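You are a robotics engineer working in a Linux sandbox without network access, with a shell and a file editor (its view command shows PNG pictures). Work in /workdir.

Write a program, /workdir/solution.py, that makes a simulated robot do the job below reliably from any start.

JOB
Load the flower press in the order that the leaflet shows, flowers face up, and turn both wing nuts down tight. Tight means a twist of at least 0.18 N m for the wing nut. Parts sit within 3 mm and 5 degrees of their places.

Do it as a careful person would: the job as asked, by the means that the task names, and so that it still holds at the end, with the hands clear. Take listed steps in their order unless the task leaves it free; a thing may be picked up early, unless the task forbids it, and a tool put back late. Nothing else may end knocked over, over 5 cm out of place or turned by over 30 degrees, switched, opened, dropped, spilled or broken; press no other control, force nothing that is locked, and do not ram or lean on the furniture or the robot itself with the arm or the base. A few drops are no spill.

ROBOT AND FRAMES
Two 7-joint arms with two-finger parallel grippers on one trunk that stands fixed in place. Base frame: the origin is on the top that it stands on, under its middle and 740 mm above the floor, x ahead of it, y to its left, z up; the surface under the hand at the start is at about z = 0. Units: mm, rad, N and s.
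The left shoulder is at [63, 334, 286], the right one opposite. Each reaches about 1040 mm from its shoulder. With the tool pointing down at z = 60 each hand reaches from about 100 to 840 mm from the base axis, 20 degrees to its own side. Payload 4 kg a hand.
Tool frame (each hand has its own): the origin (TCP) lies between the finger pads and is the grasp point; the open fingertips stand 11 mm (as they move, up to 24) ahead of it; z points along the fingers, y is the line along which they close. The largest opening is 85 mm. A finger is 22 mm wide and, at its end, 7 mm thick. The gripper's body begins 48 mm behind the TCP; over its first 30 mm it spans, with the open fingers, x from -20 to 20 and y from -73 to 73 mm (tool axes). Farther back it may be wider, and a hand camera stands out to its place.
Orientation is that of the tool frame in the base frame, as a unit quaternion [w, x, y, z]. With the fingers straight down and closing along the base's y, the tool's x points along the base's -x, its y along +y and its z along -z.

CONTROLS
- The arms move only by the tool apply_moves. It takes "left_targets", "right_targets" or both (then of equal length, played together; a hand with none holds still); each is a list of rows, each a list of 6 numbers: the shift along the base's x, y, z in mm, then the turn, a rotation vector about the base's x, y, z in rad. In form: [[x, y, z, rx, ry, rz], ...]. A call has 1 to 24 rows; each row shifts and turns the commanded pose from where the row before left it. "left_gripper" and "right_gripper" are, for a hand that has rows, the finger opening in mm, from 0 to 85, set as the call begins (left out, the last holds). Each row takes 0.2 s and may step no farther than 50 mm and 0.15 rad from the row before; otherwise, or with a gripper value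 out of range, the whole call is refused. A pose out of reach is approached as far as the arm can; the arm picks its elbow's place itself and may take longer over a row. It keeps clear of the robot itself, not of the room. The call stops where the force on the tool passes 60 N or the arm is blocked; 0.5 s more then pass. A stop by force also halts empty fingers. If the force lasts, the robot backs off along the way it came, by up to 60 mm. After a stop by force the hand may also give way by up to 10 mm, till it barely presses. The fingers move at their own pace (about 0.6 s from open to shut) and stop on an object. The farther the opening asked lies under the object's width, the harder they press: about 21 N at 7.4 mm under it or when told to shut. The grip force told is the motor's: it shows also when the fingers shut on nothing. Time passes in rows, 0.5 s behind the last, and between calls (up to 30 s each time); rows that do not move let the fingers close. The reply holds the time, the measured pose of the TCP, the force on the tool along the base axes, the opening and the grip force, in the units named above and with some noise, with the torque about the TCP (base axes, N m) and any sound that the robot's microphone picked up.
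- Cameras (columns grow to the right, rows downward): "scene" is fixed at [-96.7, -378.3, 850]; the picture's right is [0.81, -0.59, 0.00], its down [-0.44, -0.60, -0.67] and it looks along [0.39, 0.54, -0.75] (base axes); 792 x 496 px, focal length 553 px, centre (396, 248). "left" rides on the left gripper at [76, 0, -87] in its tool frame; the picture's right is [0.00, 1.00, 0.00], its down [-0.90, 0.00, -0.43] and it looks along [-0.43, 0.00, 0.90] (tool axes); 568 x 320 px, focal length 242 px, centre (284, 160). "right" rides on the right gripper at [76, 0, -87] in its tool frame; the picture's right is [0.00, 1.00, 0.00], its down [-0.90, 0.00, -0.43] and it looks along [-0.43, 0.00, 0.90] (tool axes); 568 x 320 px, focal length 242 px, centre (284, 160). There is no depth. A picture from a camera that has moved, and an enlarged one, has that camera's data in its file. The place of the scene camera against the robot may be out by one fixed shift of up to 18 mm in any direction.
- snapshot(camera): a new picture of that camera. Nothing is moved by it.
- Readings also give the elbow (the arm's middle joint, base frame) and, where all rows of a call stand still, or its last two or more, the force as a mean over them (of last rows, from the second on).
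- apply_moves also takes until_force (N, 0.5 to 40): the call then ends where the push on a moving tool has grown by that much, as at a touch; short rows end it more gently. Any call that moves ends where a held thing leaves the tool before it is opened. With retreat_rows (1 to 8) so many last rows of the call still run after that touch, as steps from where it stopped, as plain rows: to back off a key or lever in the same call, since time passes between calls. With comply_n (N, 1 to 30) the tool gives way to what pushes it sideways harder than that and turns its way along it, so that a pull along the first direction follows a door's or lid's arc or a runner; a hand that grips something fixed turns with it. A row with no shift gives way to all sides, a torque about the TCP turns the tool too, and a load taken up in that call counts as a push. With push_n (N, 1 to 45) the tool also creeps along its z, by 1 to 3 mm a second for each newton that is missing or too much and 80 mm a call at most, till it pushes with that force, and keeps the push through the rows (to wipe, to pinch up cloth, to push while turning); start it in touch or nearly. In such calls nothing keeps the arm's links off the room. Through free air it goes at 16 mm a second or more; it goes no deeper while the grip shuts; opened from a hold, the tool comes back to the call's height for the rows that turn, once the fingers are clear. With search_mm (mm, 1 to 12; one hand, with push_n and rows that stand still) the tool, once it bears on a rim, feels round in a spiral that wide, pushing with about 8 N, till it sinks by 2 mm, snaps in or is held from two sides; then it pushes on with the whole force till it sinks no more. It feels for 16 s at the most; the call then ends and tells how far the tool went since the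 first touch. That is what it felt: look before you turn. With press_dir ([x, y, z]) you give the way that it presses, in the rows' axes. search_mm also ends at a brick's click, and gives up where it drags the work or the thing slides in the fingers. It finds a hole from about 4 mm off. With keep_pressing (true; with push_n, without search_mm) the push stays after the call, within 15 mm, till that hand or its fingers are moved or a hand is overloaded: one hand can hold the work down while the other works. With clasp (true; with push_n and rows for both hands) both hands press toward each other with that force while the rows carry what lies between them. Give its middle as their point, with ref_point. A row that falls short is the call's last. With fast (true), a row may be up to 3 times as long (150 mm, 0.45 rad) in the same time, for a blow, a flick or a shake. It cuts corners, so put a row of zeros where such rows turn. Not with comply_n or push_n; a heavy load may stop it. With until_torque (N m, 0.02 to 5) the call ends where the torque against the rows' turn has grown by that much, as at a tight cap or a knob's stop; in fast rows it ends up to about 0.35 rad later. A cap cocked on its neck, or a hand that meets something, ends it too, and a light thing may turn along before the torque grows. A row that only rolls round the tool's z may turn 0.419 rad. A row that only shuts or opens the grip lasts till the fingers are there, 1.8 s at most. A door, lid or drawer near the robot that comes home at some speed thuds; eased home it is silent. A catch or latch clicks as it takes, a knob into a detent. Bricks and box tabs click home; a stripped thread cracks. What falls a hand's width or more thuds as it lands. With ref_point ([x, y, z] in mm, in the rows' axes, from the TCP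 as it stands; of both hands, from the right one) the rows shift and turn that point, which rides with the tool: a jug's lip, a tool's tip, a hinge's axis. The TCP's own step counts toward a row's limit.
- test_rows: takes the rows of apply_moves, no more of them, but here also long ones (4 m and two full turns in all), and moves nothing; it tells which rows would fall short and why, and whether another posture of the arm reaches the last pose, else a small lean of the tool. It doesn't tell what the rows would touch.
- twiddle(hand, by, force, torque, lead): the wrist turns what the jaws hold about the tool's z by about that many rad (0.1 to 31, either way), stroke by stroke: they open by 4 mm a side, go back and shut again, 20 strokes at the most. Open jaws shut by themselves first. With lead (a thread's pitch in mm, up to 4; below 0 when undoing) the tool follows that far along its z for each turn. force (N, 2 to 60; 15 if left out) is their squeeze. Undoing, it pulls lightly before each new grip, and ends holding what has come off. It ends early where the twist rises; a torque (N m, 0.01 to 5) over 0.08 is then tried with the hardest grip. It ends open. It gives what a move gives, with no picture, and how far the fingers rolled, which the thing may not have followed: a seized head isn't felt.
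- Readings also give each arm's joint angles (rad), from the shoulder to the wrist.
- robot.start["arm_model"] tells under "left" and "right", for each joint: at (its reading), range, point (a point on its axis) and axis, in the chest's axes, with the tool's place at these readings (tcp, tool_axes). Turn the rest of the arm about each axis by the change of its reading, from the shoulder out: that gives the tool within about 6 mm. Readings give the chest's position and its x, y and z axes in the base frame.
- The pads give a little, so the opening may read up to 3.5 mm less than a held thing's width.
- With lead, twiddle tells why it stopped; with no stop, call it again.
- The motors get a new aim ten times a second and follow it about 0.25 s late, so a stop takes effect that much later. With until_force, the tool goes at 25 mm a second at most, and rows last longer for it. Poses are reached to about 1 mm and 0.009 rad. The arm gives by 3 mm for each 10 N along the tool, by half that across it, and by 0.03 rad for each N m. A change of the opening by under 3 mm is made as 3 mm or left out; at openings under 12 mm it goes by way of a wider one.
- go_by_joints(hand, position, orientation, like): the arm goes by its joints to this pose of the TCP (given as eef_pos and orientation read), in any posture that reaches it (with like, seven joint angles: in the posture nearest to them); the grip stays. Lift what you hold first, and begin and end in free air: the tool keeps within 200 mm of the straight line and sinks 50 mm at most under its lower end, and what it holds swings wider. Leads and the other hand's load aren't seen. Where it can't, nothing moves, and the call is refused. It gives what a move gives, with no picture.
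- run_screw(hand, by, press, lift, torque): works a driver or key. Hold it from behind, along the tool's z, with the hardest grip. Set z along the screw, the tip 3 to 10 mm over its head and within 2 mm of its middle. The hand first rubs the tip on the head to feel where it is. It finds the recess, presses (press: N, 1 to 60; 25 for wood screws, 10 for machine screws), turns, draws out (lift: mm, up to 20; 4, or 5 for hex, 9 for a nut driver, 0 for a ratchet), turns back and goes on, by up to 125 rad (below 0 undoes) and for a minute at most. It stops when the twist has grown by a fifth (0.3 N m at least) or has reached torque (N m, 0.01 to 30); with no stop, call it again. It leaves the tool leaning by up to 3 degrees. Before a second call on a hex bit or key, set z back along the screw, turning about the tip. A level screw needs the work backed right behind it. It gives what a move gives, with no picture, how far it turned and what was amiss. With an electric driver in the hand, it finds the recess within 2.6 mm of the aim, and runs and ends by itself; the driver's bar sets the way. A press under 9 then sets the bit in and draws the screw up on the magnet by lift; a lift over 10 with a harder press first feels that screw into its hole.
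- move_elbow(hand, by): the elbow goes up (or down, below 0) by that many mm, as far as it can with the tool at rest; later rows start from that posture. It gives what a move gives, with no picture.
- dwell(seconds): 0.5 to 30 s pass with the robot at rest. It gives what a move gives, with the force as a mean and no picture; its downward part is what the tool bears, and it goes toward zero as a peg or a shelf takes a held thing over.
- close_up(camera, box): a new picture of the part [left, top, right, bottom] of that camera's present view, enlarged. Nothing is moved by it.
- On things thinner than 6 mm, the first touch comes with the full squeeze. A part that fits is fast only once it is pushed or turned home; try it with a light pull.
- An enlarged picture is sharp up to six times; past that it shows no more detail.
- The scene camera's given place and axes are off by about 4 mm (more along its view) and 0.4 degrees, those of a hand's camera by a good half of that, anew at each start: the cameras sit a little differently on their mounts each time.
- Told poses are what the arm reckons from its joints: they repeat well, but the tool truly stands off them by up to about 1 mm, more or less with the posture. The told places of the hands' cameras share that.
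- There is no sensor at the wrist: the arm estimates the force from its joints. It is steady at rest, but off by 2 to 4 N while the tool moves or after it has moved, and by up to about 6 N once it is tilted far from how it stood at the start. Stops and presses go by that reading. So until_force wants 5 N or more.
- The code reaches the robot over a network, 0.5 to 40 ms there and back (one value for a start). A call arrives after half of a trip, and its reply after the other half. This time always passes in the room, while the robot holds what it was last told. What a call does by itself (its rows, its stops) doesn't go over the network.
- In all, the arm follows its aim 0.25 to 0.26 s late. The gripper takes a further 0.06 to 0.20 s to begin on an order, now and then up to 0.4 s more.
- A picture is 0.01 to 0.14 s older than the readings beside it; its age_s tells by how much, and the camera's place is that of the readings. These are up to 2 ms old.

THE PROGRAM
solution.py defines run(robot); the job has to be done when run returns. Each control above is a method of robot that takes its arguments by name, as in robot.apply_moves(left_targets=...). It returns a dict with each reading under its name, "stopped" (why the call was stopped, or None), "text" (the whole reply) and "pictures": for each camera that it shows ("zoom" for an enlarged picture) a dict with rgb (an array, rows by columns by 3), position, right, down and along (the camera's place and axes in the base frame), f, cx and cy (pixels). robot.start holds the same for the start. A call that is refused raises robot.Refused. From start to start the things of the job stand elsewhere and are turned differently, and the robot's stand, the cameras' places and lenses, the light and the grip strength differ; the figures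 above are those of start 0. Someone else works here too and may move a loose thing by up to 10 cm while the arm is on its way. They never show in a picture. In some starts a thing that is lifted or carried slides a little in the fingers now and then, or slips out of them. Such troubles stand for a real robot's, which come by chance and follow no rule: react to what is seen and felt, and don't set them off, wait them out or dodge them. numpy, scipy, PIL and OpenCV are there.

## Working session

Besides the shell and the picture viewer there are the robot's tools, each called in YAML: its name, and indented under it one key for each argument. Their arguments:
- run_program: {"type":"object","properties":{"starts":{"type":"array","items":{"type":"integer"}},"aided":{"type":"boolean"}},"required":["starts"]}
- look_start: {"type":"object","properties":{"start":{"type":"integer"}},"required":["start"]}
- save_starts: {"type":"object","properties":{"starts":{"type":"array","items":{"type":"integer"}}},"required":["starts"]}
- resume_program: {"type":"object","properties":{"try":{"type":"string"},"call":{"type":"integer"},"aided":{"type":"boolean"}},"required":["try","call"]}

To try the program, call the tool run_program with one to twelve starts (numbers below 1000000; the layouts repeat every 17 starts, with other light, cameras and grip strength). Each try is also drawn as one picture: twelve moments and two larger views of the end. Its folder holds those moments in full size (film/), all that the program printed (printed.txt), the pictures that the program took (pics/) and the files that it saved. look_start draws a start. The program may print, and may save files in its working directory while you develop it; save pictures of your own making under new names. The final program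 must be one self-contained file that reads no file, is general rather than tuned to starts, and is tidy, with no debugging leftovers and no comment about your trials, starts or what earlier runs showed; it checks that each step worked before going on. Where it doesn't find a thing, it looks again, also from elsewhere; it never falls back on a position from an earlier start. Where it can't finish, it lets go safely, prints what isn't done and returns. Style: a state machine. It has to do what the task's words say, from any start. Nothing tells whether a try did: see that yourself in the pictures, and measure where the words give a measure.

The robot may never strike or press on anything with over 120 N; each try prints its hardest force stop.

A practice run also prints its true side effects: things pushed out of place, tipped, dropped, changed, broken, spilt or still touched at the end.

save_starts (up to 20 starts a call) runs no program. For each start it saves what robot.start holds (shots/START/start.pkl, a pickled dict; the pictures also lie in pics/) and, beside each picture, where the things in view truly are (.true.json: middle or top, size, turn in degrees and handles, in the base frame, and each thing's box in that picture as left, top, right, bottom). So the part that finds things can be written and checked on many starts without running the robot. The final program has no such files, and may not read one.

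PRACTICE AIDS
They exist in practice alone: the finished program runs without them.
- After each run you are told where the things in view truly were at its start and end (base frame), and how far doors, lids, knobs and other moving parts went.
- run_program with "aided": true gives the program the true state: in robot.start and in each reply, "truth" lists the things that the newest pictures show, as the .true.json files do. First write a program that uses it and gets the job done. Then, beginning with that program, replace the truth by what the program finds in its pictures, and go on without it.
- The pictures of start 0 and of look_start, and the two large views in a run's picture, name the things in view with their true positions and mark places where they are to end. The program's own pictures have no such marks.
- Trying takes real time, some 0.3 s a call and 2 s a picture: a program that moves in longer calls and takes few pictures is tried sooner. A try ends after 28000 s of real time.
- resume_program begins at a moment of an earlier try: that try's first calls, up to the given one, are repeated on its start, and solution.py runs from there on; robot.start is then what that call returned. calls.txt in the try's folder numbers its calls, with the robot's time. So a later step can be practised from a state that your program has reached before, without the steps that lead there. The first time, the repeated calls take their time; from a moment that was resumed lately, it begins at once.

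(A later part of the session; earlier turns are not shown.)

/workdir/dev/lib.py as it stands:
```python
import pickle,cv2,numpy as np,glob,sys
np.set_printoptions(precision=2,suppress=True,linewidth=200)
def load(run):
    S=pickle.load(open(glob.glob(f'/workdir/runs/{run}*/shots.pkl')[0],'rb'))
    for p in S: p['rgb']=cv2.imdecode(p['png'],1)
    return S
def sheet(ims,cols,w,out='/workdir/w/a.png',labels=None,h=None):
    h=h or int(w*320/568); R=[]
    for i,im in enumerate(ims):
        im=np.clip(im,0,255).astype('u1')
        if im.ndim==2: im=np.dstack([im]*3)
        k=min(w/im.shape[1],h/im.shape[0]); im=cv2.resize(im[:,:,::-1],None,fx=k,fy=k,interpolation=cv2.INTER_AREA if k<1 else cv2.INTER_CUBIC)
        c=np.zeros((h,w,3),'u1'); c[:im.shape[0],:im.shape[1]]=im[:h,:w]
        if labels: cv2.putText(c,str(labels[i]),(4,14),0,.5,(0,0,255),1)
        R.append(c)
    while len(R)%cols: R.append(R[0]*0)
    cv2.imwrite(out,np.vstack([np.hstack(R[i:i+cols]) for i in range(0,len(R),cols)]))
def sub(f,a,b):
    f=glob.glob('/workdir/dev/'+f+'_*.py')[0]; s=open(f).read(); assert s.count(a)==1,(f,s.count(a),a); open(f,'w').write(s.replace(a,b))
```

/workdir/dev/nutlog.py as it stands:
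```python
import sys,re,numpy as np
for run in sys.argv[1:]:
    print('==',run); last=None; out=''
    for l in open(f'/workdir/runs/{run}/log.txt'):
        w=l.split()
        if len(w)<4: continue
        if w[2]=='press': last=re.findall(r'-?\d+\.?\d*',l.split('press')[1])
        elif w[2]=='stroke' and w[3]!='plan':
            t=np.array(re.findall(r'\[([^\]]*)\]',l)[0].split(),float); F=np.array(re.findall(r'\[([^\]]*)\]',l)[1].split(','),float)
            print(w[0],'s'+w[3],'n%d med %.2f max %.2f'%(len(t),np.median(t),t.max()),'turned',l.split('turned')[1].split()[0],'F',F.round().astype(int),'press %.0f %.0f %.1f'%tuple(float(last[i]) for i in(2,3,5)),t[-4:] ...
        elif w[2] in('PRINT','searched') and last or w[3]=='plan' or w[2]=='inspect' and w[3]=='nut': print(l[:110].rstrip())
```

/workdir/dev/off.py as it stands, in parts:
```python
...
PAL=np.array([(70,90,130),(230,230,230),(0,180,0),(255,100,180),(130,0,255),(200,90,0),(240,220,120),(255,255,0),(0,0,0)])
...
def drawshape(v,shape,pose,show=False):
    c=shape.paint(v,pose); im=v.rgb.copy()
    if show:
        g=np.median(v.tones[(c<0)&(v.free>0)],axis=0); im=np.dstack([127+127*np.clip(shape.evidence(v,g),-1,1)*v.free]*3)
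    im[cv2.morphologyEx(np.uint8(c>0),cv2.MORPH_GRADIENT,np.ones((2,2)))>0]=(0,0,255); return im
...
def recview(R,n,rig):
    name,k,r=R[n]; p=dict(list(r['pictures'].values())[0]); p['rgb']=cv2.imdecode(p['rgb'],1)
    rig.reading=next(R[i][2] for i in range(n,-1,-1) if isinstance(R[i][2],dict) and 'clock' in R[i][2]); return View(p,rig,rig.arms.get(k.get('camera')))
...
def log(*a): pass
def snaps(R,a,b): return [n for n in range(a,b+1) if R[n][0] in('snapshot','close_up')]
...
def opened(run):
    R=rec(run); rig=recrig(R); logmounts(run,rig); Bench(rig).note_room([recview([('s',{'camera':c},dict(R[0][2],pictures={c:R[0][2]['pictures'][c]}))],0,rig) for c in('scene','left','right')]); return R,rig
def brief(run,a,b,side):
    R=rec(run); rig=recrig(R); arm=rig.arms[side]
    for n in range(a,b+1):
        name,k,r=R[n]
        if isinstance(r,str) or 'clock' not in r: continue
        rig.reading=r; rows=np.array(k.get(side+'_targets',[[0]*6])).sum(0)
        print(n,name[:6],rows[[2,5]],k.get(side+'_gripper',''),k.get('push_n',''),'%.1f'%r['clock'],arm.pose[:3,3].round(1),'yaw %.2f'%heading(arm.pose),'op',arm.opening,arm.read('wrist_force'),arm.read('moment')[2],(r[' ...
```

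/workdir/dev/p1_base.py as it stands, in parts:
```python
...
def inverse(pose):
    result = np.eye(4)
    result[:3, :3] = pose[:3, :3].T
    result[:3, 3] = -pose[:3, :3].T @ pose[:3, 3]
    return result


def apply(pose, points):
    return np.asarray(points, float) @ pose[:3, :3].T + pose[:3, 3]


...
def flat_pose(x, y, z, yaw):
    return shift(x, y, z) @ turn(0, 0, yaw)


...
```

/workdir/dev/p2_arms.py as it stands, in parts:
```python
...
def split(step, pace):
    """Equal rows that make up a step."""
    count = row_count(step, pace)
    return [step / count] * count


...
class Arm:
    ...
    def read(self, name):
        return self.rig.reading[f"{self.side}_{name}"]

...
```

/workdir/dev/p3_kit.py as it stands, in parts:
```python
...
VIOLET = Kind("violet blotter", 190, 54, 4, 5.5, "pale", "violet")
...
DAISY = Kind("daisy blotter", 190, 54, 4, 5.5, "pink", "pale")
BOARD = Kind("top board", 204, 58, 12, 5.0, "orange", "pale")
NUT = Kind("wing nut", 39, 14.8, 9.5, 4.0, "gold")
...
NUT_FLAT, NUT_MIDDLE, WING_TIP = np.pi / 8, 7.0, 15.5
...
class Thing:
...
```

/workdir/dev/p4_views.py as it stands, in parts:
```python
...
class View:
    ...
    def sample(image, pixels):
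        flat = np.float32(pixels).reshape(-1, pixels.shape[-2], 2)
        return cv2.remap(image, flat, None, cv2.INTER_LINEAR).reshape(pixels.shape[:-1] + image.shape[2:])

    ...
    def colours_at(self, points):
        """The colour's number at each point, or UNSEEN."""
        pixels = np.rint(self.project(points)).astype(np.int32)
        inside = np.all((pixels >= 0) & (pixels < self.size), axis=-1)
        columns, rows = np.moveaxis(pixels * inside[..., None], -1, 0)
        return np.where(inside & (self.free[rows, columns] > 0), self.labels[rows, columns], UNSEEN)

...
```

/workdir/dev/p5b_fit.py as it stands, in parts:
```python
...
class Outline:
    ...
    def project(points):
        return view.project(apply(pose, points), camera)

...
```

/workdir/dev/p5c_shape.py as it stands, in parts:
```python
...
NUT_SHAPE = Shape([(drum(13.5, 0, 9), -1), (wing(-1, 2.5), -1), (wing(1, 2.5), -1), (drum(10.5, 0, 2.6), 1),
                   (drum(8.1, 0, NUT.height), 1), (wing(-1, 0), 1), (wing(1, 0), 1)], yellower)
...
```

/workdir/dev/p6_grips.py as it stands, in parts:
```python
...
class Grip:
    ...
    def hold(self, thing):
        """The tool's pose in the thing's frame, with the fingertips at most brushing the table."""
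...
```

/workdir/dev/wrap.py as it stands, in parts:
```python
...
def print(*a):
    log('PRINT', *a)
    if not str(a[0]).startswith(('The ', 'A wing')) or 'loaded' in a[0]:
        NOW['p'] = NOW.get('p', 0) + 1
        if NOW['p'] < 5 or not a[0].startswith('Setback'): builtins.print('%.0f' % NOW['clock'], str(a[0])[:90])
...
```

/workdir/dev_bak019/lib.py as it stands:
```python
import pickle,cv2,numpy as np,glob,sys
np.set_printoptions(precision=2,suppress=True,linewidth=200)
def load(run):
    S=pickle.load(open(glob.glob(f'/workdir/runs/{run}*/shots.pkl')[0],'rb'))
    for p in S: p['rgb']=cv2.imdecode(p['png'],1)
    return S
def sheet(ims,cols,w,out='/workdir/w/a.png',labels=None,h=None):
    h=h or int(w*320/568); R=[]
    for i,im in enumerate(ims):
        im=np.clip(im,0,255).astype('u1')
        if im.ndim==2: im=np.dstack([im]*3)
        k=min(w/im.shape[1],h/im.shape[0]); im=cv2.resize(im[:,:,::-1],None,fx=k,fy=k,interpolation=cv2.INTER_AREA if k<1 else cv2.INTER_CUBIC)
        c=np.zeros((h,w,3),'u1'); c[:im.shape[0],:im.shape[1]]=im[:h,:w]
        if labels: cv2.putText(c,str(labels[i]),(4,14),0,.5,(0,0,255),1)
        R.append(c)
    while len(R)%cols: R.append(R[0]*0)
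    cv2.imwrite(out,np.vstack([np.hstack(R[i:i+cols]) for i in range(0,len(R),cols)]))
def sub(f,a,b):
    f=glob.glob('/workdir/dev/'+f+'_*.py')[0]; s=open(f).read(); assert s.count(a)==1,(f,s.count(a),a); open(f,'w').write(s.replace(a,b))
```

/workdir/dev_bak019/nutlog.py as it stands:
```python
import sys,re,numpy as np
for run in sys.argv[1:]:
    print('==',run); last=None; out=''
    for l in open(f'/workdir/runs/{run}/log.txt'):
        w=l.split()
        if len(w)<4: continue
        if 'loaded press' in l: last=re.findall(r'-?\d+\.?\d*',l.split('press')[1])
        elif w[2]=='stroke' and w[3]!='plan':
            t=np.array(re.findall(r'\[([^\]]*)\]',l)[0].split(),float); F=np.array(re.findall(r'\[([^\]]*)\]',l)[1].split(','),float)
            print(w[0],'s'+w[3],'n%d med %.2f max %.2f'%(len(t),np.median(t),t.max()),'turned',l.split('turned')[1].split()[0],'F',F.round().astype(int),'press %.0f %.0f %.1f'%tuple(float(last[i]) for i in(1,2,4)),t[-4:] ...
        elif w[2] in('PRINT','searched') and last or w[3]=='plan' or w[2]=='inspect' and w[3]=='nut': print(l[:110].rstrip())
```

```bash
cd /workdir && awk '$1>=318 && $1<=333' runs/020_start4/log.txt | grep -v STATE | cut -c1-170; python3 - <<'E'
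exec(open('dev/off.py').read())
brief('020_start4',326,353,'left')
R,rig=opened('020_start4')
for n in (347,348,349): print(n,{k:v for k,v in R[n][1].items() if 'targets' not in k}, [l[:400] for l in R[n][2]['text'].split('\n') if not l.startswith(('left_','right_','chest','clock','picture'))])
S=snaps(R,320,364); sheet([recview(R,n,rig).rgb for n in S][:12],4,380,labels=S)
E
```

```text
 321  350 measure wing nut 0.92 0.00 [ 230.1  -144.94    1.37] [113.55   0.  ] True
 321  350 pick 0.58 0 2.75 0 40
 327  358 measure wing nut 0.92 0.00 [ 229.96 -144.91    1.61] [113.91   0.  ] True
 329  361 down 0.28 0.86
 332  363 hold 0.93 0.00 0.17 [-0.13  0.    0.   -0.   -0.    0.01]
 332  363 stroke plan 0.00 0.00 -1
326 apply_ [-57.32  -0.  ]   357.5 [ 230.2 -144.7   72.4] yaw -1.55 op 39.6 [0.7, -0.2, 1.5] 0.23 
328 apply_ [-19.98   0.  ]   359.0 [ 230.3 -145.4   52.6] yaw -1.55 op 39.6 [0.0, 1.8, 2.3] 0.16 
329 apply_ [-22.18   0.  ]   360.6 [ 229.8 -144.6   30.7] yaw -1.54 op 39.6 [2.8, 1.1, 1.7] 0.32 
330 apply_ [0. 0.] 0.0  361.5 [ 229.8 -144.6   30.7] yaw -1.54 op 14.7 [2.8, 1.1, 1.8] 0.31 
331 apply_ [86.39  0.  ]   363.2 [ 229.4 -145.   117.7] yaw -1.54 op 14.7 [1.7, 0.5, 0.0] -0.03 
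333 apply_ [18.27  0.9 ]   365.3 [ 324.3 -131.6  135. ] yaw -0.65 op 14.7 [1.9, -0.1, 1.3] 0.08 
334 move_e [0 0]   366.5 [ 324.1 -131.4  135. ] yaw -0.65 op 14.7 [1.3, 0.7, 0.2] 0.19 
335 apply_ [14.03  0.65]   368.0 [ 392.  -110.7  148.9] yaw 0.00 op 14.7 [1.4, 0.5, 1.6] 0.27 
337 apply_ [-34.88  -0.  ]   369.1 [366.1 -84.6 114.9] yaw 0.00 op 14.7 [3.9, 1.2, -1.6] 0.2 
339 apply_ [-0.88 -0.  ]   370.1 [ 366.3 -139.5  113.7] yaw 0.00 op 14.7 [1.2, 1.5, -0.7] 0.16 
342 apply_ [-12.38  -0.02]   371.3 [ 391.9 -111.1  101. ] yaw -0.02 op 4.0 [2.0, 2.2, 1.7] 0.02 
343 apply_ [-7.68  0.  ]   372.0 [ 391.  -111.5   93.9] yaw -0.02 op 3.5 [1.7, -0.1, 3.6] 0.2 
344 apply_ [-0.58  0.  ]   372.8 [ 390.9 -111.5   92.6] yaw -0.01 op 3.5 [-0.5, 0.0, 2.8] 0.28 
345 apply_ [ 0.72 -0.01]   373.5 [ 391.3 -111.3   92. ] yaw -0.02 op 3.5 [-0.7, 2.0, 0.3] 0.28 
346 apply_ [1.32 0.  ]   374.2 [ 391.1 -110.9   94.2] yaw -0.02 op 3.5 [0.4, 1.6, -1.9] 0.11 
347 apply_ [-8.48  0.  ]   375.4 [ 392.  -111.6   91.8] yaw -0.01 op 3.5 [0.8, 0.6, 2.3] 0.15 stopped in row 2 (left ha
348 apply_ [0. 0.]  12.0 376.8 [ 392.3 -111.6   91.6] yaw -0.01 op 3.5 [0.5, 3.9, 12.7] 0.11 
349 apply_ [0. 0.]  12.0 393.5 [ 394.3 -112.9   91.6] yaw -0.03 op 3.5 [8.4, -1.8, 6.5] 0.06 
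350 apply_ [1.95 0.  ]   394.5 [ 392.8 -112.8   91.3] yaw -0.01 op 3.5 [6.5, -1.9, 5.6] 0.02 
351 apply_ [0. 0.] 47.0  396.0 [ 392.6 -112.9   91.2] yaw -0.01 op 47.3 [3.0, 0.0, 2.5] 0.06 
352 apply_ [38.8  0. ]   397.0 [ 390.7 -110.5  128.1] yaw -0.01 op 47.3 [2.2, 0.3, -0.1] 0.13 
353 apply_ [83.97  0.47] 85.0  398.9 [499.  118.4 211.1] yaw 0.46 op 85.1 [0.7, 1.4, 1.2] 0.15 
347 {'until_force': 6.0} ["left joints allow a turn about the tool's z of: [4.712, -2.793]", "stopped in row 2 (left hand): the force on the tool changed by as much as was asked; the commanded pose now lies on the row's line, as far along as the tool got"]
348 {'push_n': 12.0} ["left joints allow a turn about the tool's z of: [4.712, -2.793]"]
349 {'push_n': 12.0, 'search_mm': 3.0} ["left joints allow a turn about the tool's z of: [4.712, -2.793]", 'the left tool went since the first touch: [1.8, -1.5, -0.3]']
```

View /workdir/w/a.png

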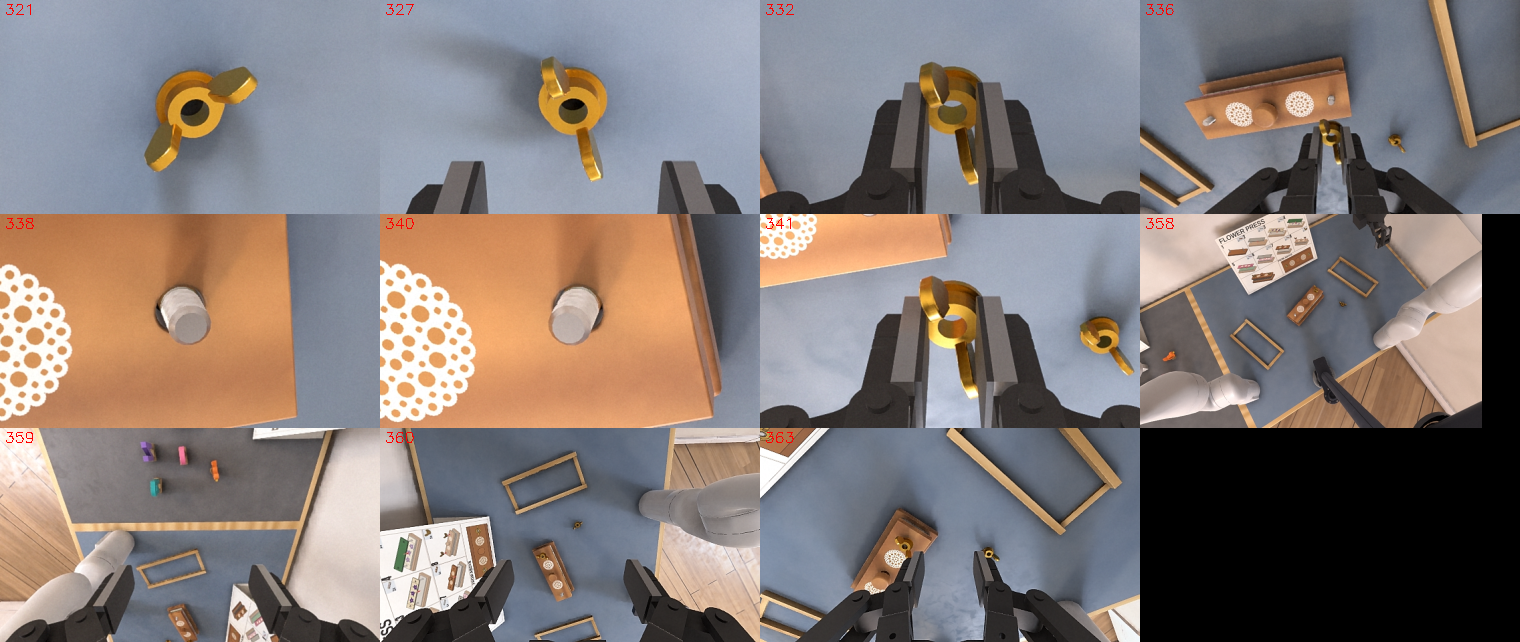

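```bash
cd /workdir && python3 - <<'E'
exec(open('dev/off.py').read())
import re
ims=[];lab=[]
for run in ['020_start11','020_start3','020_start15','020_start4','020_start14']:
    R,rig=opened(run); L=open(f'runs/{run}/log.txt').read().split('\n')
    for i,l in enumerate(L):
        if 'Setback' in l and 'wing nut' in l:
            n=int(l.split()[0]); s=snaps(R,n-6,n)[-1]
            ops=[(m,R[m][2].get('left_opening'),R[m][2].get('right_opening')) for m in range(n-14,n+2) if isinstance(R[m][2],dict) and 'clock' in R[m][2]]
            side=R[s][1]['camera']; 
            print(run,l[:90],'|',L[i-1][9:90],'| op',[o[1 if side=='left' else 2] for o in ops])
            ims.append(recview(R,s,rig).rgb); lab.append(run[9:]+':'+str(s))
sheet(ims,5,300,labels=lab)
E
```

```text
020_start11  751  777 PRINT Setback: the wing nut does not lie well in the fingers |  hold 0.74 0.00 0.38 [-0.38  0.    0.    0.    0.    0.  ] | op [40.5, 40.5, 40.5, 40.5, 14.8, 14.8, 14.8, 14.8, 14.8, 14.8, 14.8]
020_start11  791  824 PRINT Setback: the wing nut does not lie well in the fingers |  hold 0.74 0.00 0.56 [ 0.38  0.    0.   -0.    0.   -0.02] | op [40.5, 40.5, 40.5, 14.8, 14.8, 14.8, 14.8, 14.8, 14.8, 14.8]
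020_start11  818  858 PRINT Setback: the wing nut does not lie well in the fingers |  hold 0.66 0.00 1.56 [-0.25  0.    0.   -0.    0.   -0.08] | op [40.8, 40.5, 40.5, 40.5, 40.8, 40.5, 40.5, 40.5, 14.8, 14.8, 14.8]
020_start11  868  916 PRINT Setback: the wing nut does not lie well in the fingers |  hold 0.75 0.00 0.74 [-0.12  0.    0.   -0.    0.    0.04] | op [40.5, 40.5, 14.8, 14.8, 14.8, 14.8, 14.8, 14.8, 14.8, 14.8]
020_start3  367  392 PRINT Setback: the wing nut does not lie well in the fingers |  hold 0.68 0.00 1.37 [ 0.    0.    0.   -0.   -0.   -0.07] | op [40.0, 40.0, 40.0, 40.0, 14.8, 14.8, 14.8, 14.8, 14.8, 14.8]
020_start3  400  436 PRINT Setback: the wing nut does not lie well in the fingers |  hold 0.70 0.00 1.11 [0.94 0.   0.   0.   0.   0.02] | op [40.0, 40.0, 40.0, 40.0, 40.0, 40.0, 40.0, 40.0, 14.8, 14.8, 14.8]
020_start3  432  477 PRINT Setback: the fingers did not close on the wing nut as they should |  down 0.51 1.09 | op [40.4, 40.4, 40.4, 40.4, 40.4, 40.4, 40.4, 40.4, 40.4, 4.0, 3.6]
020_start3  859  916 PRINT Setback: the fingers did not close on the wing nut as they should |  down 0.82 1.51 | op [46.8, 40.0, 40.0, 40.0, 40.0, 40.0, 40.0, 40.0, 4.0, 3.6]
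020_start3  884  945 PRINT Setback: the wing nut has left the fingers |  down 0.33 1.28 | op [40.0, 40.0, 40.0, 40.0, 40.0, 40.0, 40.0, 40.0, 14.8, 4.0, 4.0]
020_start3  973 1064 PRINT Setback: the wing nut does not lie well in the fingers |  hold 0.62 0.00 0.40 [ 0.    0.    0.    0.   -0.    0.02] | op [40.0, 40.0, 14.8, 14.8, 14.8, 14.8, 14.8, 14.8, 14.8, 14.8]
020_start3 1015 1120 PRINT Setback: the wing nut does not lie well in the fingers |  hold 0.73 0.00 0.00 [0. 0. 0. 0. 0. 0.] | op [40.0, 40.0, 40.0, 40.0, 40.0, 40.0, 40.0, 40.0, 14.8, 14.8, 14.8]
020_start15  614  699 PRINT Setback: the wing nut does not lie well in the fingers |  hold 0.68 0.00 0.29 [ 0.25  0.    0.    0.   -0.    0.01] | op [40.4, 40.4, 40.4, 40.4, 40.4, 14.8, 14.8, 14.8, 14.8, 14.8, 14.8]
020_start15  656  743 PRINT Setback: the wing nut does not lie well in the fingers |  hold 0.69 0.00 1.11 [ 0.25  0.    0.    0.    0.   -0.06] | op [14.8, 14.8, 14.8, 14.8, 14.8, 14.8, 14.8, 14.8, 14.8, 14.8, 14.8]
020_start15  685  779 PRINT Setback: the wing nut has left the fingers |  down -0.70 1.20 | op [40.4, 40.4, 40.4, 40.4, 40.4, 40.4, 40.4, 40.4, 14.8, 3.6, 3.6]
020_start15  718  810 PRINT Setback: the wing nut does not lie well in the fingers |  hold 0.65 0.00 1.29 [-0.37  0.    0.    0.    0.   -0.07] | op [40.4, 40.4, 14.8, 14.8, 14.8, 14.8, 14.8, 14.8, 14.8, 14.8, 14.8]
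020_start15  784  879 PRINT Setback: the fingers did not close on the wing nut as they should |  regrip 1 0.84 [182.63   1.67  56.4 ] [ 0.13  0.37  1.   -0.05] | op [14.8, 14.8, 14.8, 46.8, 46.8, 46.8, 46.8, 46.8, 46.8, 46.8, 46.8, 46.8, 4.0, 4.0]
020_start15  880  981 PRINT Setback: the fingers did not close on the wing nut as they should |  regrip 4 0.81 [182.77   0.13  54.65] [-0.13 -0.37  0.   -0.06] | op [14.8, 14.8, 14.8, 47.2, 47.2, 47.2, 47.2, 47.2, 47.2, 47.2, 47.2, 47.2, 4.0, 4.0]
020_start15  929 1034 PRINT Setback: the fingers did not close on the wing nut as they should |  regrip 5 0.81 [182.2   0.1  53.9] [-0.7  -0.8   0.12 -0.05] | op [14.8, 14.8, 47.2, 47.2, 47.2, 47.2, 47.2, 47.2, 47.2, 47.2, 47.2, 47.2, 3.6, 3.6]
020_start15 1027 1136 PRINT Setback: the fingers did not close on the wing nut as they should |  regrip 8 0.79 [181.34  -1.77  52.4 ] [-0.66 -1.07  0.25 -0.04] | op [14.8, 14.8, 47.2, 47.2, 47.2, 47.2, 47.2, 47.2, 47.2, 47.2, 47.2, 47.2, 4.0, 4.0]
020_start15 1073 1189 PRINT Setback: the fingers did not close on the wing nut as they should |  regrip 9 0.79 [181.79  -0.79  51.4 ] [-1.11  0.61  0.31 -0.05] | op [14.8, 14.8, 14.8, 14.8, 14.8, 14.8, 47.2, 47.2, 47.2, 47.2, 47.2, 47.2, 4.0, 4.0]
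020_start15 1099 1218 PRINT Setback: the fingers did not close on the wing nut as they should |  regrip 9 0.80 [182.17   0.1   51.27] [ 0.31 -1.23 -0.12  2.01] | op [47.2, 47.2, 47.2, 47.2, 47.2, 47.2, 47.2, 47.2, 47.2, 47.2, 47.2, 4.0, 4.0]
020_start15 1144 1268 PRINT Setback: the fingers did not close on the wing nut as they should |  regrip 10 0.77 [182.04   0.3   51.15] [-1.26  0.    1.25 -0.06] | op [14.8, 14.8, 14.8, 14.8, 14.8, 47.2, 47.2, 47.2, 47.2, 47.2, 47.2, 47.2, 4.0, 3.6]
020_start15 1190 1320 PRINT Setback: the fingers did not close on the wing nut as they should |  STOP apply_moves stopped in row 1 (right hand): the force on the tool passed its | op [14.8, 14.8, 14.8, 47.2, 47.2, 47.2, 47.2, 47.2, 47.2, 47.2, 47.2, 47.2, 4.0, 3.6]
020_start15 1345 1488 PRINT Setback: the wing nut does not lie well in the fingers |  hold 0.71 0.00 0.18 [-0.13  0.    0.    0.    0.   -0.01] | op [14.8, 14.8, 14.8, 14.8, 14.8, 14.8, 14.8, 14.8, 14.8, 14.8, 14.8]
020_start15 1376 1526 PRINT Setback: the wing nut does not lie well in the fingers |  hold 0.63 0.00 3.04 [-2.5   0.    0.   -0.   -0.   -0.07] | op [40.4, 40.4, 40.4, 40.4, 40.4, 40.4, 40.4, 40.4, 14.8, 14.8, 0.0]
020_start15 1413 1563 PRINT Setback: the wing nut does not lie well in the fingers |  hold 0.70 0.00 1.78 [-0.88  0.    0.   -0.   -0.   -0.09] | op [40.4, 40.4, 14.8, 14.8, 14.8, 14.8, 14.8, 14.8, 14.8, 14.8, 14.8]
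020_start15 1447 1604 PRINT Setback: the wing nut does not lie well in the fingers |  hold 0.64 0.00 1.18 [-0.44 -0.    0.    0.    0.   -0.06] | op [39.6, 39.6, 39.6, 39.6, 39.6, 39.6, 39.6, 39.6, 14.8, 14.8, 14.8]
020_start15 1490 1650 PRINT Setback: the wing nut has left the fingers |  post 0.96 [ 61.45 103.16  59.36] [-0.81  0.31  0.24] | op [14.8, 14.8, 14.8, 14.8, 14.8, 14.8, 14.8, 14.8, 14.8, 3.6, 3.6]Traceback (most recent call last):
  File "<stdin>", line 8, in <module>
IndexError: list index out of range
```

View /workdir/w/a.png

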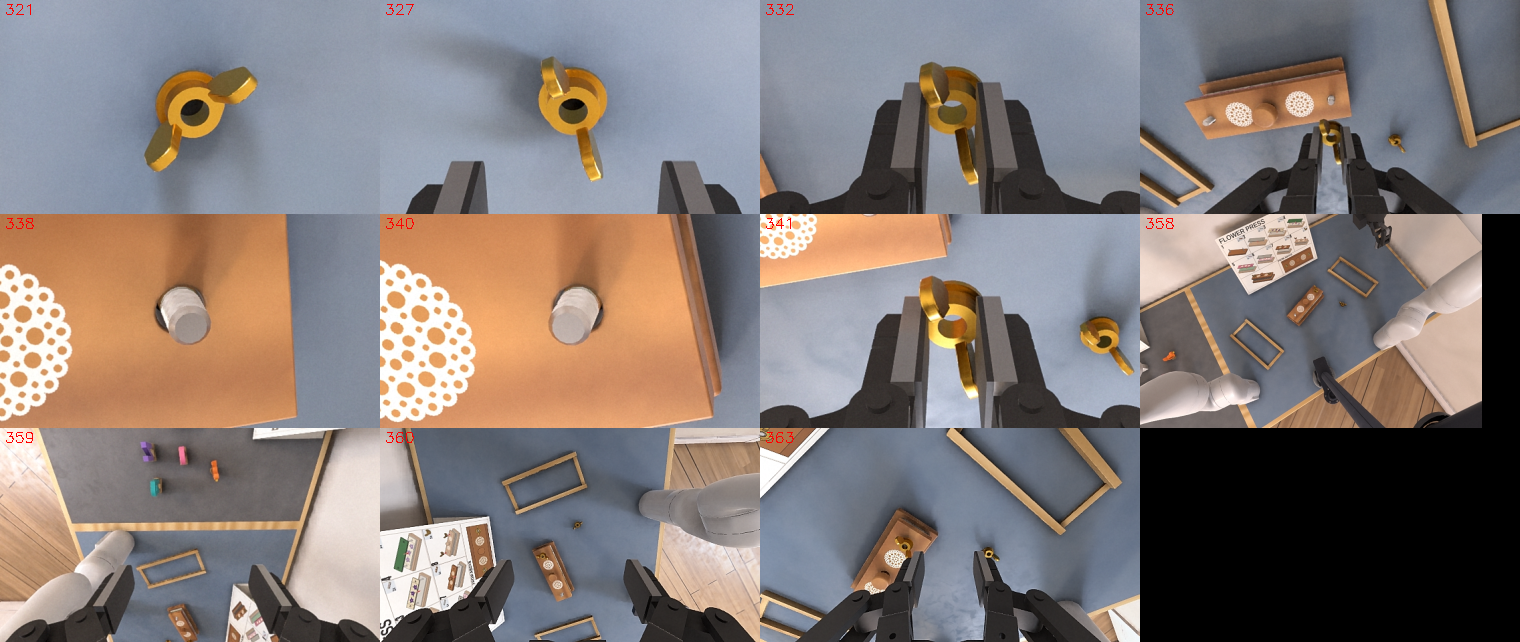

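```bash
cd /workdir && python3 - <<'E'
exec(open('dev/off.py').read())
ims=[];lab=[]
for run,ns in [('020_start11',[751,791,818,868]),('020_start3',[367,400,973,1015]),('020_start15',[614,656,718,1345,1376,1413,1447])]:
    R,rig=opened(run)
    for n in ns:
        v=recview(R,n,rig); hold=Grip(v.arm,0,-NUT_FLAT,0,40).hold(Thing(NUT,np.eye(4)))
        ims.append(drawshape(v,NUT_SHAPE,v.tool@inverse(hold))); lab.append(run[9:]+':'+str(n))
sheet(ims,5,300,labels=lab,h=215)
E
```

```text
(no output)
```

View /workdir/w/a.png

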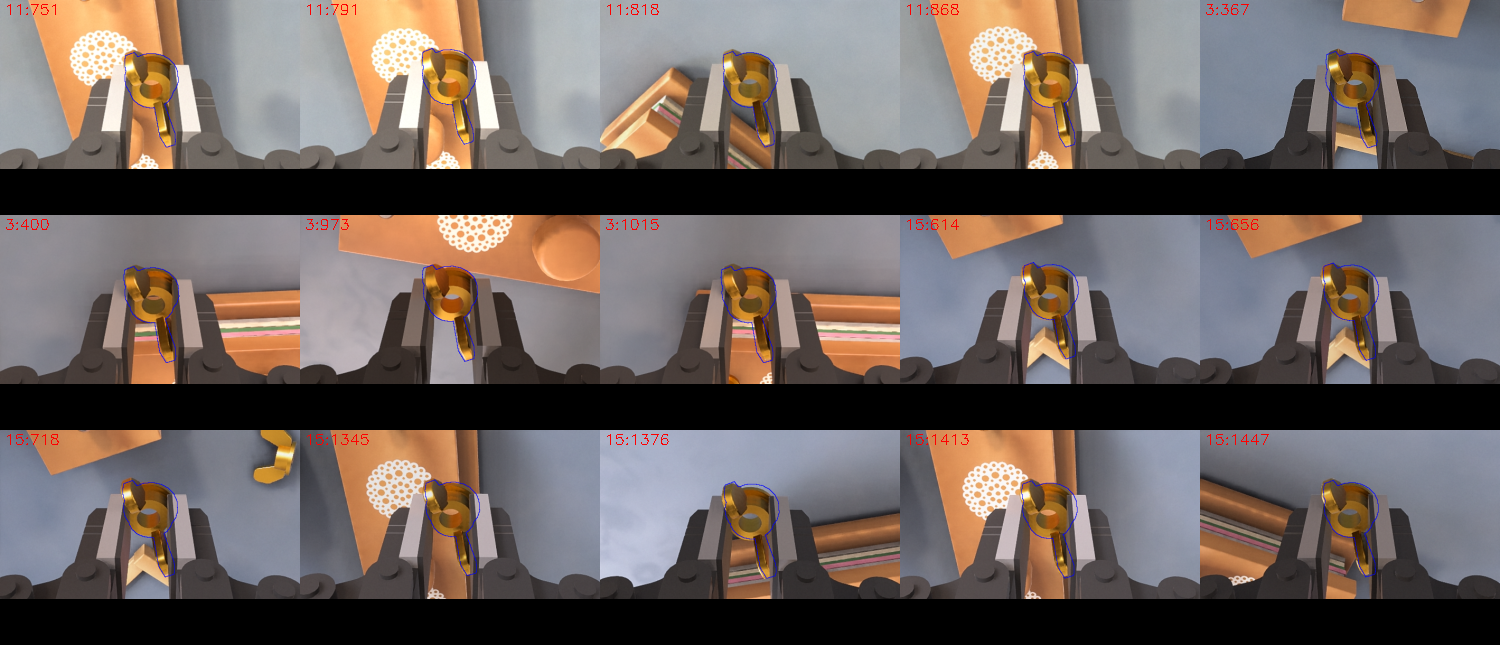

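```bash
cd /workdir
awk '$2>=120 && $2<=520' runs/020_start0/log.txt | grep -v "STATE" | cut -c1-150 | head -75; grep -B1 "press is not" runs/020_start{11,15,4}/log.txt | cut -c1-150
```

```text
 108  132 measure violet blotter 0.96 0.28 [175.06 389.81  12.  ] [122.21   0.  ] True
 108  132 pick 1.54 -24 0 0.50 68
 111  136 measure violet blotter 0.92 0.16 [175.29 389.72  12.  ] [122.28   0.  ] True
 116  140 down -0.59 1.27
 119  143 hold 0.92 0.34 1.21 [ 0.53  0.07  1.14  0.   -0.   -0.  ]
 123  147 hold 0.91 0.43 0.57 [ 0.41 -0.08  0.26 -0.    0.   -0.  ]
 124  149 STOP apply_moves stopped in row 5 (right hand): the held thing left the tool; the commanded pose is now the measured one
 124  149 PRINT Setback: the right hand stopped in row 5 (right hand): the held thing left the tool
 135  161 survey [192.74 173.55   0.12] ('vent', [250.0, 435.0], 1.0, True) ('felt', [325.0, 483.0], 1.0, True) ('top ', [477.0, -194.0], 1.0, True) (
 135  161 choose violet blotter [191.89 162.31  10.  ] True 3.36 right 0 3.14 0 68
 144  173 measure violet blotter 0.76 0.19 [192.1  173.37  16.97] [133.46   0.75] True
 144  173 PRINT The violet blotter is in the press.
 144  173 choose felt pad [324.74 482.91  10.  ] True 2.77 left 0 0 0.35 68
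 155  185 measure felt pad 0.90 0.19 [323.89 483.31  12.  ] [122.51   0.  ] True
 155  185 pick 2.88 0 0 0.35 68
 158  188 measure felt pad 0.94 0.17 [323.97 483.53  12.  ] [122.53   0.  ] True
 160  190 down 0.24 0.95
 163  193 hold 0.97 0.22 1.86 [ 0.31 -0.18  1.04 -0.    0.01 -0.  ]
 165  195 hold 0.97 0.31 0.96 [ 0.34  0.   -0.81 -0.   -0.   -0.  ]
 174  211 hold 0.98 0.24 0.70 [-0.28 -0.13 -0.15  0.   -0.01  0.  ]
 174  211 press 0.58 0.32 [192.6  172.88   0.19] 133.76 False
 174  211 PRINT Setback: the press is not where it was
 190  232 survey [192.74 173.55   0.12] ('vent', [250.0, 434.0], 1.0, True) ('felt', [324.0, 482.0], 1.0, True) ('dais', [304.0, -162.0], 1.0, True) (
 190  232 choose felt pad [324.22 482.05  10.  ] True 4.19 left -12 0 0.35 68
 197  240 measure felt pad 0.93 0.21 [323.65 483.53  12.  ] [122.28   0.  ] True
 197  240 pick 4.30 -12 0 0.35 68
 200  243 measure felt pad 0.92 0.18 [323.64 483.52  12.  ] [122.32   0.  ] True
 202  245 down 0.64 0.86
 205  248 hold 0.98 0.29 1.43 [ 0.25 -0.46  0.9  -0.    0.01 -0.  ]
 207  250 hold 0.94 0.35 0.81 [ 0.71  0.   -0.7  -0.   -0.   -0.  ]
 216  266 hold 0.98 0.28 0.79 [ 0.07 -0.13 -0.12 -0.   -0.01  0.  ]
 216  266 press 0.49 0.32 [192.13 172.83   0.19] 133.71 False
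 216  266 PRINT Setback: the press is not where it was
 233  290 survey [192.74 173.55   0.12] ('vent', [250.0, 436.0], 1.0, True) ('felt', [325.0, 482.0], 1.0, True) ('wing', [250.0, 1.0], 1.0, True) ('da
 233  290 choose felt pad [325.21 482.48  10.  ] True 5.28 left 12 0 0.35 63
 240  298 measure felt pad 0.94 0.16 [324.61 482.73  12.  ] [122.4   0. ] True
 243  302 STOP apply_moves stopped in row 5 (left hand): the force on the tool changed by as much as was asked; the commanded pose now lies on the row
 244  305 drag [33.77 21.43 -0.  ] [32.59 20.47 -0.82] [-3.5, -2.6, 9.5]
 251  310 measure felt pad 0.94 0.16 [350.39 499.29  12.  ] [122.1   0. ] True
 251  310 pick 2.59 0 0 0.35 68
 254  313 measure felt pad 0.92 0.15 [350.52 499.34  12.  ] [122.08   0.  ] True
 256  315 down 0.14 0.61
 259  318 hold 0.99 0.23 1.84 [-0.02  0.2   1.25 -0.    0.01 -0.  ]
 261  321 hold 0.98 0.28 0.92 [ 0.42  0.   -0.75  0.    0.   -0.  ]
 270  336 hold 0.98 0.23 1.37 [-0.41 -0.14 -0.21  0.   -0.01  0.  ]
 270  336 press 0.60 0.32 [192.39 172.94   0.22] 133.82 False
 270  336 PRINT Setback: the press is not where it was
 286  359 survey [192.74 173.55   0.12] ('vent', [275.0, 452.0], 1.0, True) ('felt', [351.0, 499.0], 1.0, True) ('dais', [303.0, -161.0], 1.0, True) (
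 286  359 choose felt pad [350.95 498.89  10.  ] True 3.64 left 0 0 0.35 68
 294  368 measure felt pad 0.94 0.20 [349.82 498.5   12.  ] [122.13   0.  ] True
 294  368 pick 3.60 0 0 0.35 68
 297  370 measure felt pad 0.94 0.17 [349.93 498.65  12.  ] [122.12   0.  ] True
 300  373 down 0.04 0.97
 303  376 hold 0.99 0.23 1.95 [ 0.01 -0.61  1.   -0.    0.01 -0.  ]
 305  378 hold 0.99 0.28 1.03 [ 0.51 -0.02 -0.79 -0.    0.   -0.  ]
 314  394 hold 0.98 0.23 1.47 [-0.54 -0.13 -0.13  0.   -0.01  0.  ]
 314  394 press 0.58 0.32 [192.13 172.86   0.23] 133.83 False
 314  394 PRINT Setback: the press is not where it was
 332  420 survey [192.74 173.55   0.12] ('vent', [275.0, 451.0], 1.0, True) ('felt', [351.0, 498.0], 1.0, True) ('dais', [304.0, -162.0], 1.0, True) (
 332  420 choose felt pad [350.73 498.04  10.  ] True 5.06 left -12 0 0.35 68
 339  428 measure felt pad 0.93 0.22 [349.37 498.58  12.  ] [122.23   0.  ] True
 342  432 STOP apply_moves stopped in row 5 (left hand): the force on the tool changed by as much as was asked; the commanded pose now lies on the row
 343  435 drag [33.84 21.33 -0.  ] [33.33 21.02 -0.72] [-2.6, 0.0, 6.9]
 350  440 measure felt pad 0.91 0.22 [372.96 513.52  12.  ] [122.29   0.  ] True
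 350  440 pick 2.56 0 0 0.35 68
 353  443 measure felt pad 0.93 0.19 [373.01 513.6   12.  ] [122.39   0.  ] True
 356  446 down -0.06 0.85
 359  449 hold 0.97 0.24 2.64 [ 0.47 -0.09  1.02 -0.01  0.01 -0.  ]
 361  451 hold 0.99 0.28 0.88 [ 0.27 -0.01 -0.78  0.    0.   -0.  ]
 370  467 hold 0.98 0.24 1.49 [-0.59 -0.16 -0.07  0.   -0.01  0.  ]
 370  467 press 0.58 0.33 [192.35 173.26   0.19] 133.78 False
 370  467 PRINT Setback: the press is not where it was
 388  492 survey [192.74 173.55   0.12] ('vent', [297.0, 465.0], 1.0, True) ('felt', [374.0, 513.0], 1.0, True) ('top ', [477.0, -196.0], 1.0, True) (
 388  492 choose felt pad [374.17 512.92  10.  ] True 3.80 left 0 0 0.35 68
 395  500 measure felt pad 0.91 0.19 [372.3 513.7  12. ] [122.71   0.  ] True
runs/020_start11/log.txt- 265  285 press 0.00 0.56 [299.86 -20.17   0.18] 115.17 False
runs/020_start11/log.txt: 265  285 PRINT Setback: the press is not where it was
--
runs/020_start15/log.txt-  90  119 press 0.31 0.22 [ 451.77 -170.07   -0.01] 66.43 17.74
runs/020_start15/log.txt:  90  119 PRINT Setback: the press is not where it was
--
runs/020_start4/log.txt- 245  258 press 0.35 0.44 [377.39 -30.84   0.97] 101.18 False
runs/020_start4/log.txt: 245  258 PRINT Setback: the press is not where it was
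```

```bash
cd /workdir && python3 - <<'E'
exec(open('dev/off.py').read())
ims=[];lab=[]
for run,ns in [('020_start0',[133,134,138,144,165,174]),('020_start11',[263,265]),('020_start4',[243,245]),('020_start15',[88,90])]:
    R,rig=opened(run)
    for n in ns:
        n=snaps(R,n-9,n)[-1]; ims.append(recview(R,n,rig).rgb); lab.append(run[9:]+':'+str(n))
sheet(ims,3,510,labels=lab)
E
awk '$1<=92' runs/020_start15/log.txt | grep -v STATE | cut -c1-170
```

```text
  18   26 survey [130.18  55.74   0.  ] ('vent', [289.0, 420.0], 1.0, True) ('felt', [364.0, 469.0], 1.0, True) ('vent', [375.0, -157.0], 1.0, True) ('viol', [213.0, 373.
  34   49 calibrate left 4 0.95 0.09 [124.01  58.58   0.03] [0.36 2.07 3.47 5.05 4.94 0.31]
  58   84 calibrate right 4 0.95 0.07 [123.86  58.52  -0.02] [-0.75  1.55 -2.36 -4.12  3.58 -0.78]
  58   84 choose vent card [ 375.29 -156.52   10.  ] True 1.55 right 12 3.14 0.35 68
  76  108 measure vent card 0.96 0.18 [ 372.   -156.89   12.  ] [78.51  0.  ] True
  76  108 pick 0.77 0 3.14 0 63
  79  110 measure vent card 0.93 0.12 [ 371.84 -157.04   12.  ] [78.6  0. ] True
  83  113 down -0.03 1.05
  86  116 hold 1.00 0.15 0.49 [-0.23 -0.45  0.35  0.    0.    0.  ]
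  88  118 hold 0.98 0.14 1.52 [-0.26 -0.17 -0.52 -0.   -0.01  0.  ]
  90  119 hold 1.00 0.16 1.24 [ 0.21  0.19  0.43  0.    0.01 -0.  ]
  90  119 press 0.31 0.22 [ 451.77 -170.07   -0.01] 66.43 17.74
  90  119 PRINT Setback: the press is not where it was
```

View /workdir/w/a.png

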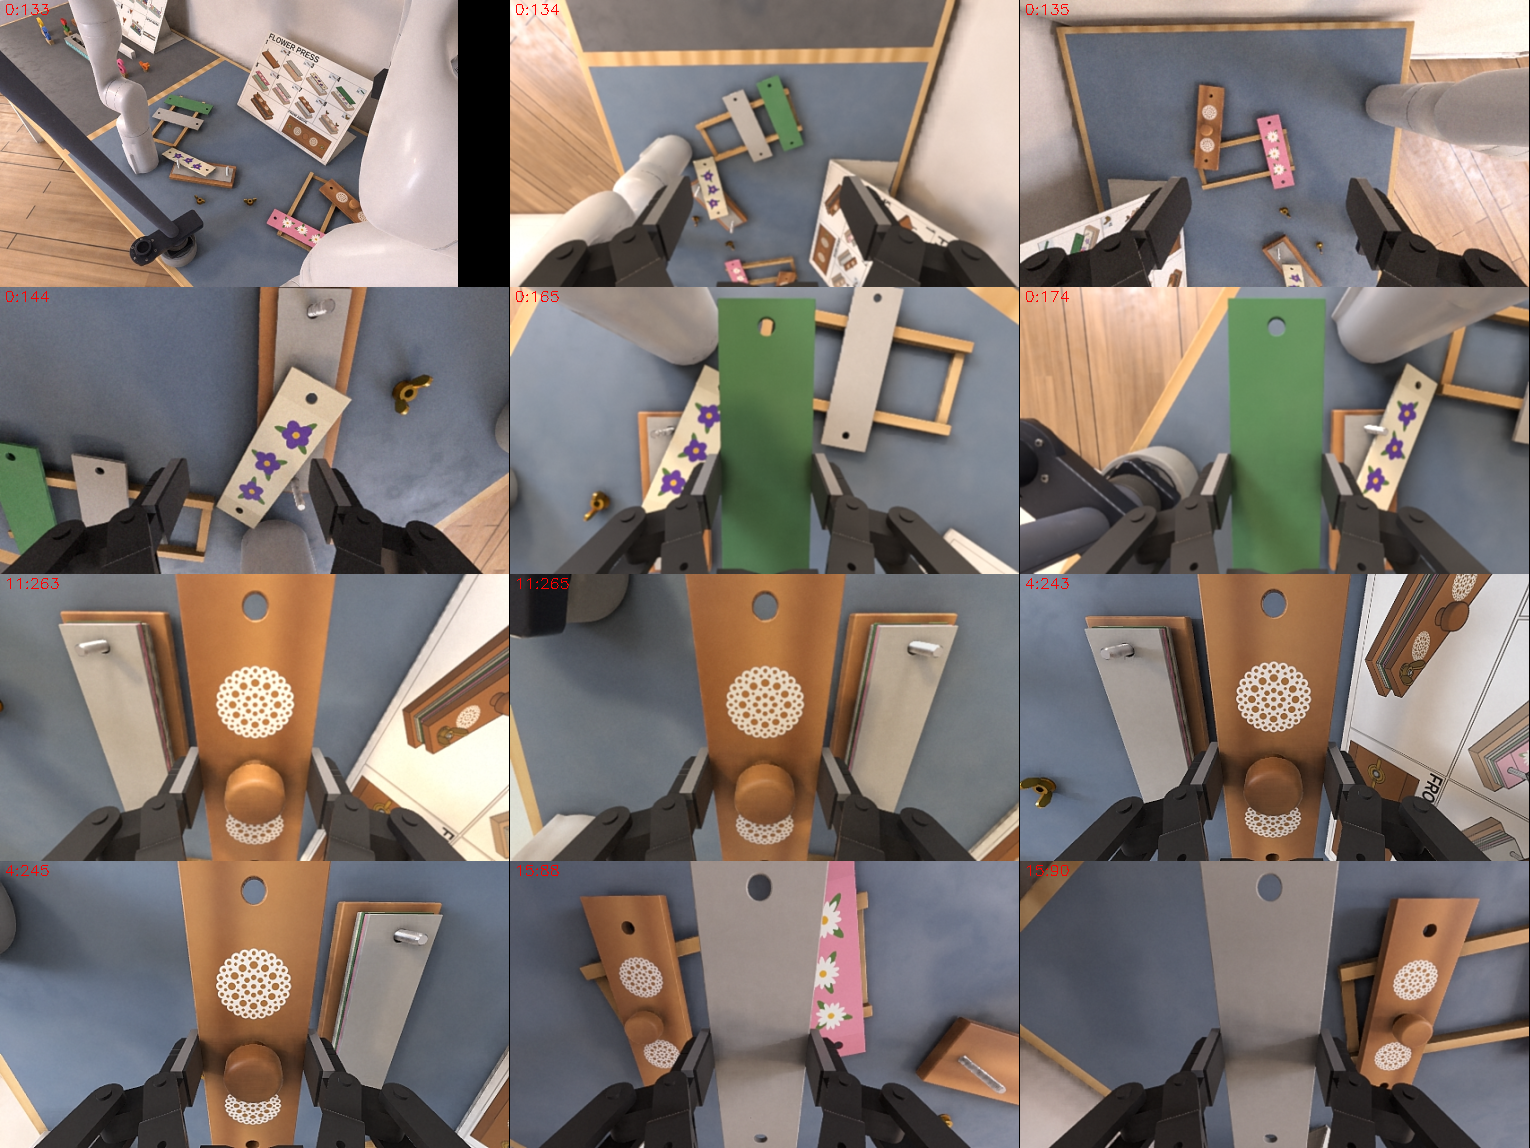

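```bash
cd /workdir && python3 - <<'E'
exec(open('dev/off.py').read())
brief('020_start15',1178,1192,'right')
ims=[]
for run,n,kind,pose in [('020_start0',111,VIOLET,flat_pose(175.29,389.72,12,np.radians(122.28))),('020_start0',108,VIOLET,flat_pose(175.29,389.72,12,np.radians(122.28))),('020_start0',135,DAISY,flat_pose(302,-163,12,np.radians(-67))),('020_start0',135,BOARD,flat_pose(477,-197,9,np.radians(-87)))]:
    R,rig=opened(run); v=recview(R,n,rig)
    P=np.dstack(np.meshgrid(np.arange(-110,110,.4),np.arange(40,-40,-.4),[kind.height]))
    px=v.project(apply(pose,P)); im=v.sample(v.rgb,px)
    for x in range(-100,101,20): im[95:105,int((x+110)/.4)]=(255,0,0)
    ims+= [im, PAL[v.colours_at(apply(pose,P))]]
sheet(ims,2,550,h=200)
E
python3 dev/nutlog.py 020_start14 020_start11 | cut -c1-190 | tail -32
```

```text
1178 apply_ [9.06 0.  ]   1308.6 [182.1  -1.1  74.5] yaw -1.05 op 14.8 [0.2, 0.3, 7.0] 0.15 
1179 apply_ [0. 0.] 47.0  1310.1 [182.   -1.2  74.3] yaw -1.05 op 47.2 [-0.9, -0.2, 0.1] 0.12 
1180 apply_ [ 4.34 -0.  ]   1310.8 [182.4  -1.4  77.3] yaw -1.05 op 47.2 [0.0, -0.7, 1.5] 0.03 
1182 apply_ [0.   1.57]   1313.0 [182.4  -0.6  77.2] yaw 0.53 op 47.2 [1.0, 0.2, 1.0] 0.22 
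1183 apply_ [0.   1.57]   1315.1 [182.5  -0.4  77.3] yaw 2.10 op 47.2 [0.4, -1.5, 0.6] 0.03 
1185 apply_ [ 1.84 -0.03] 47.0  1315.9 [181.2  -0.3  78.5] yaw 2.07 op 47.2 [-0.7, -0.7, 0.8] -0.02 
1186 apply_ [ 0.64 -0.  ]   1316.6 [181.6  -0.8  79.5] yaw 2.06 op 47.2 [0.8, 0.2, 1.2] -0.05 
1187 apply_ [-0.36  0.01]   1317.3 [181.6  -0.8  79.5] yaw 2.07 op 47.2 [-0.6, 0.1, 0.5] -0.04 
1188 apply_ [-0.36 -0.  ]   1318.0 [181.7  -0.1  78.5] yaw 2.07 op 47.2 [0.4, -0.6, 1.2] 0.0 
1189 apply_ [ 0.64 -0.  ]   1318.7 [181.4   0.2  79.2] yaw 2.07 op 47.2 [-0.1, -0.6, 0.6] 0.06 
1190 apply_ [0. 0.] 0.0  1320.1 [181.5  -0.6  83. ] yaw 2.07 op 4.0 [1.0, -1.5, -0.8] 0.03 stopped in row 1 (right h
1191 apply_ [0.1 0. ]   1321.0 [181.5  -0.4  83.1] yaw 2.07 op 3.6 [0.5, -1.7, -1.3] 0.07 
1192 apply_ [0. 0.] 47.0  1322.2 [181.7  -0.2  83.3] yaw 2.07 op 47.2 [1.8, -1.6, 1.5] 0.03 
599 s9 n26 med -0.05 max 0.25 turned -0.00 F [-1  2 31] press 304 -23 114.3 
643 s10 n27 med -0.06 max 0.19 turned 0.00 F [ 0  1 29] press 304 -22 114.3 
687 s11 n26 med -0.06 max 0.27 turned 0.00 F [ 0  2 28] press 305 -21 114.0 
709 s12 n3 med 0.33 max 0.36 turned 0.00 F [-5  7 30] press 303 -20 114.0 
 718  741 inspect nut 0.81 [334.71 -92.42  46.94]
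 718  741 PRINT A wing nut is tight.
 743  772 stroke plan 0.00 1.83 1
 751  777 PRINT Setback: the wing nut does not lie well in the fingers
 783  817 stroke plan 0.00 1.83 1
 791  824 PRINT Setback: the wing nut does not lie well in the fingers
 818  858 PRINT Setback: the wing nut does not lie well in the fingers
 858  910 stroke plan 0.00 2.09 1
 861  913 stroke plan 0.00 1.83 1
 868  916 PRINT Setback: the wing nut does not lie well in the fingers
 900  955 stroke plan 0.00 0.00 1
 914  964 searched {} [ 0.15 -0.83 -4.44]
924 s0 n8 med -0.01 max 0.16 turned 0.00 F [-1  0 12] press 304 -19 113.6 
945 s1 n8 med -0.03 max 0.01 turned 0.00 F [-3  4 31] press 304 -19 113.5 
969 s2 n8 med -0.01 max 0.07 turned 0.00 F [ 1  6 29] press 304 -18 113.1 
993 s3 n8 med -0.06 max 0.06 turned 0.00 F [-1  2 29] press 304 -19 113.4 
1016 s4 n8 med -0.11 max 0.02 turned 0.00 F [-1  3 29] press 303 -18 113.1 
1041 s5 n8 med -0.04 max 0.12 turned 0.00 F [-2  3 31] press 303 -18 112.9 
1065 s6 n8 med -0.10 max 0.00 turned 0.00 F [-3  1 32] press 303 -17 112.7 
1089 s7 n8 med -0.03 max 0.20 turned 0.00 F [-2  7 29] press 303 -17 112.7 
1133 s8 n26 med -0.04 max 0.12 turned 0.00 F [ 1  0 32] press 303 -15 112.5 
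1176 s9 n26 med -0.03 max 0.13 turned 0.00 F [ 1  2 30] press 303 -14 112.4 
1217 s10 n26 med -0.07 max 0.13 turned 0.00 F [-1  0 30] press 303 -13 112.2 
1262 s11 n27 med -0.01 max 0.18 turned 0.00 F [ 0  2 28] press 302 -12 112.2 
1286 s12 n4 med 0.32 max 0.55 turned 0.00 F [-1  2 28] press 302 -13 112.1 [0.18 0.28 0.36 0.55]
1295 1337 inspect nut 0.78 [271.51  62.62  48.03]
1295 1337 PRINT A wing nut is tight.
1299 1342 PRINT The press is loaded and both wing nuts are tight.
```

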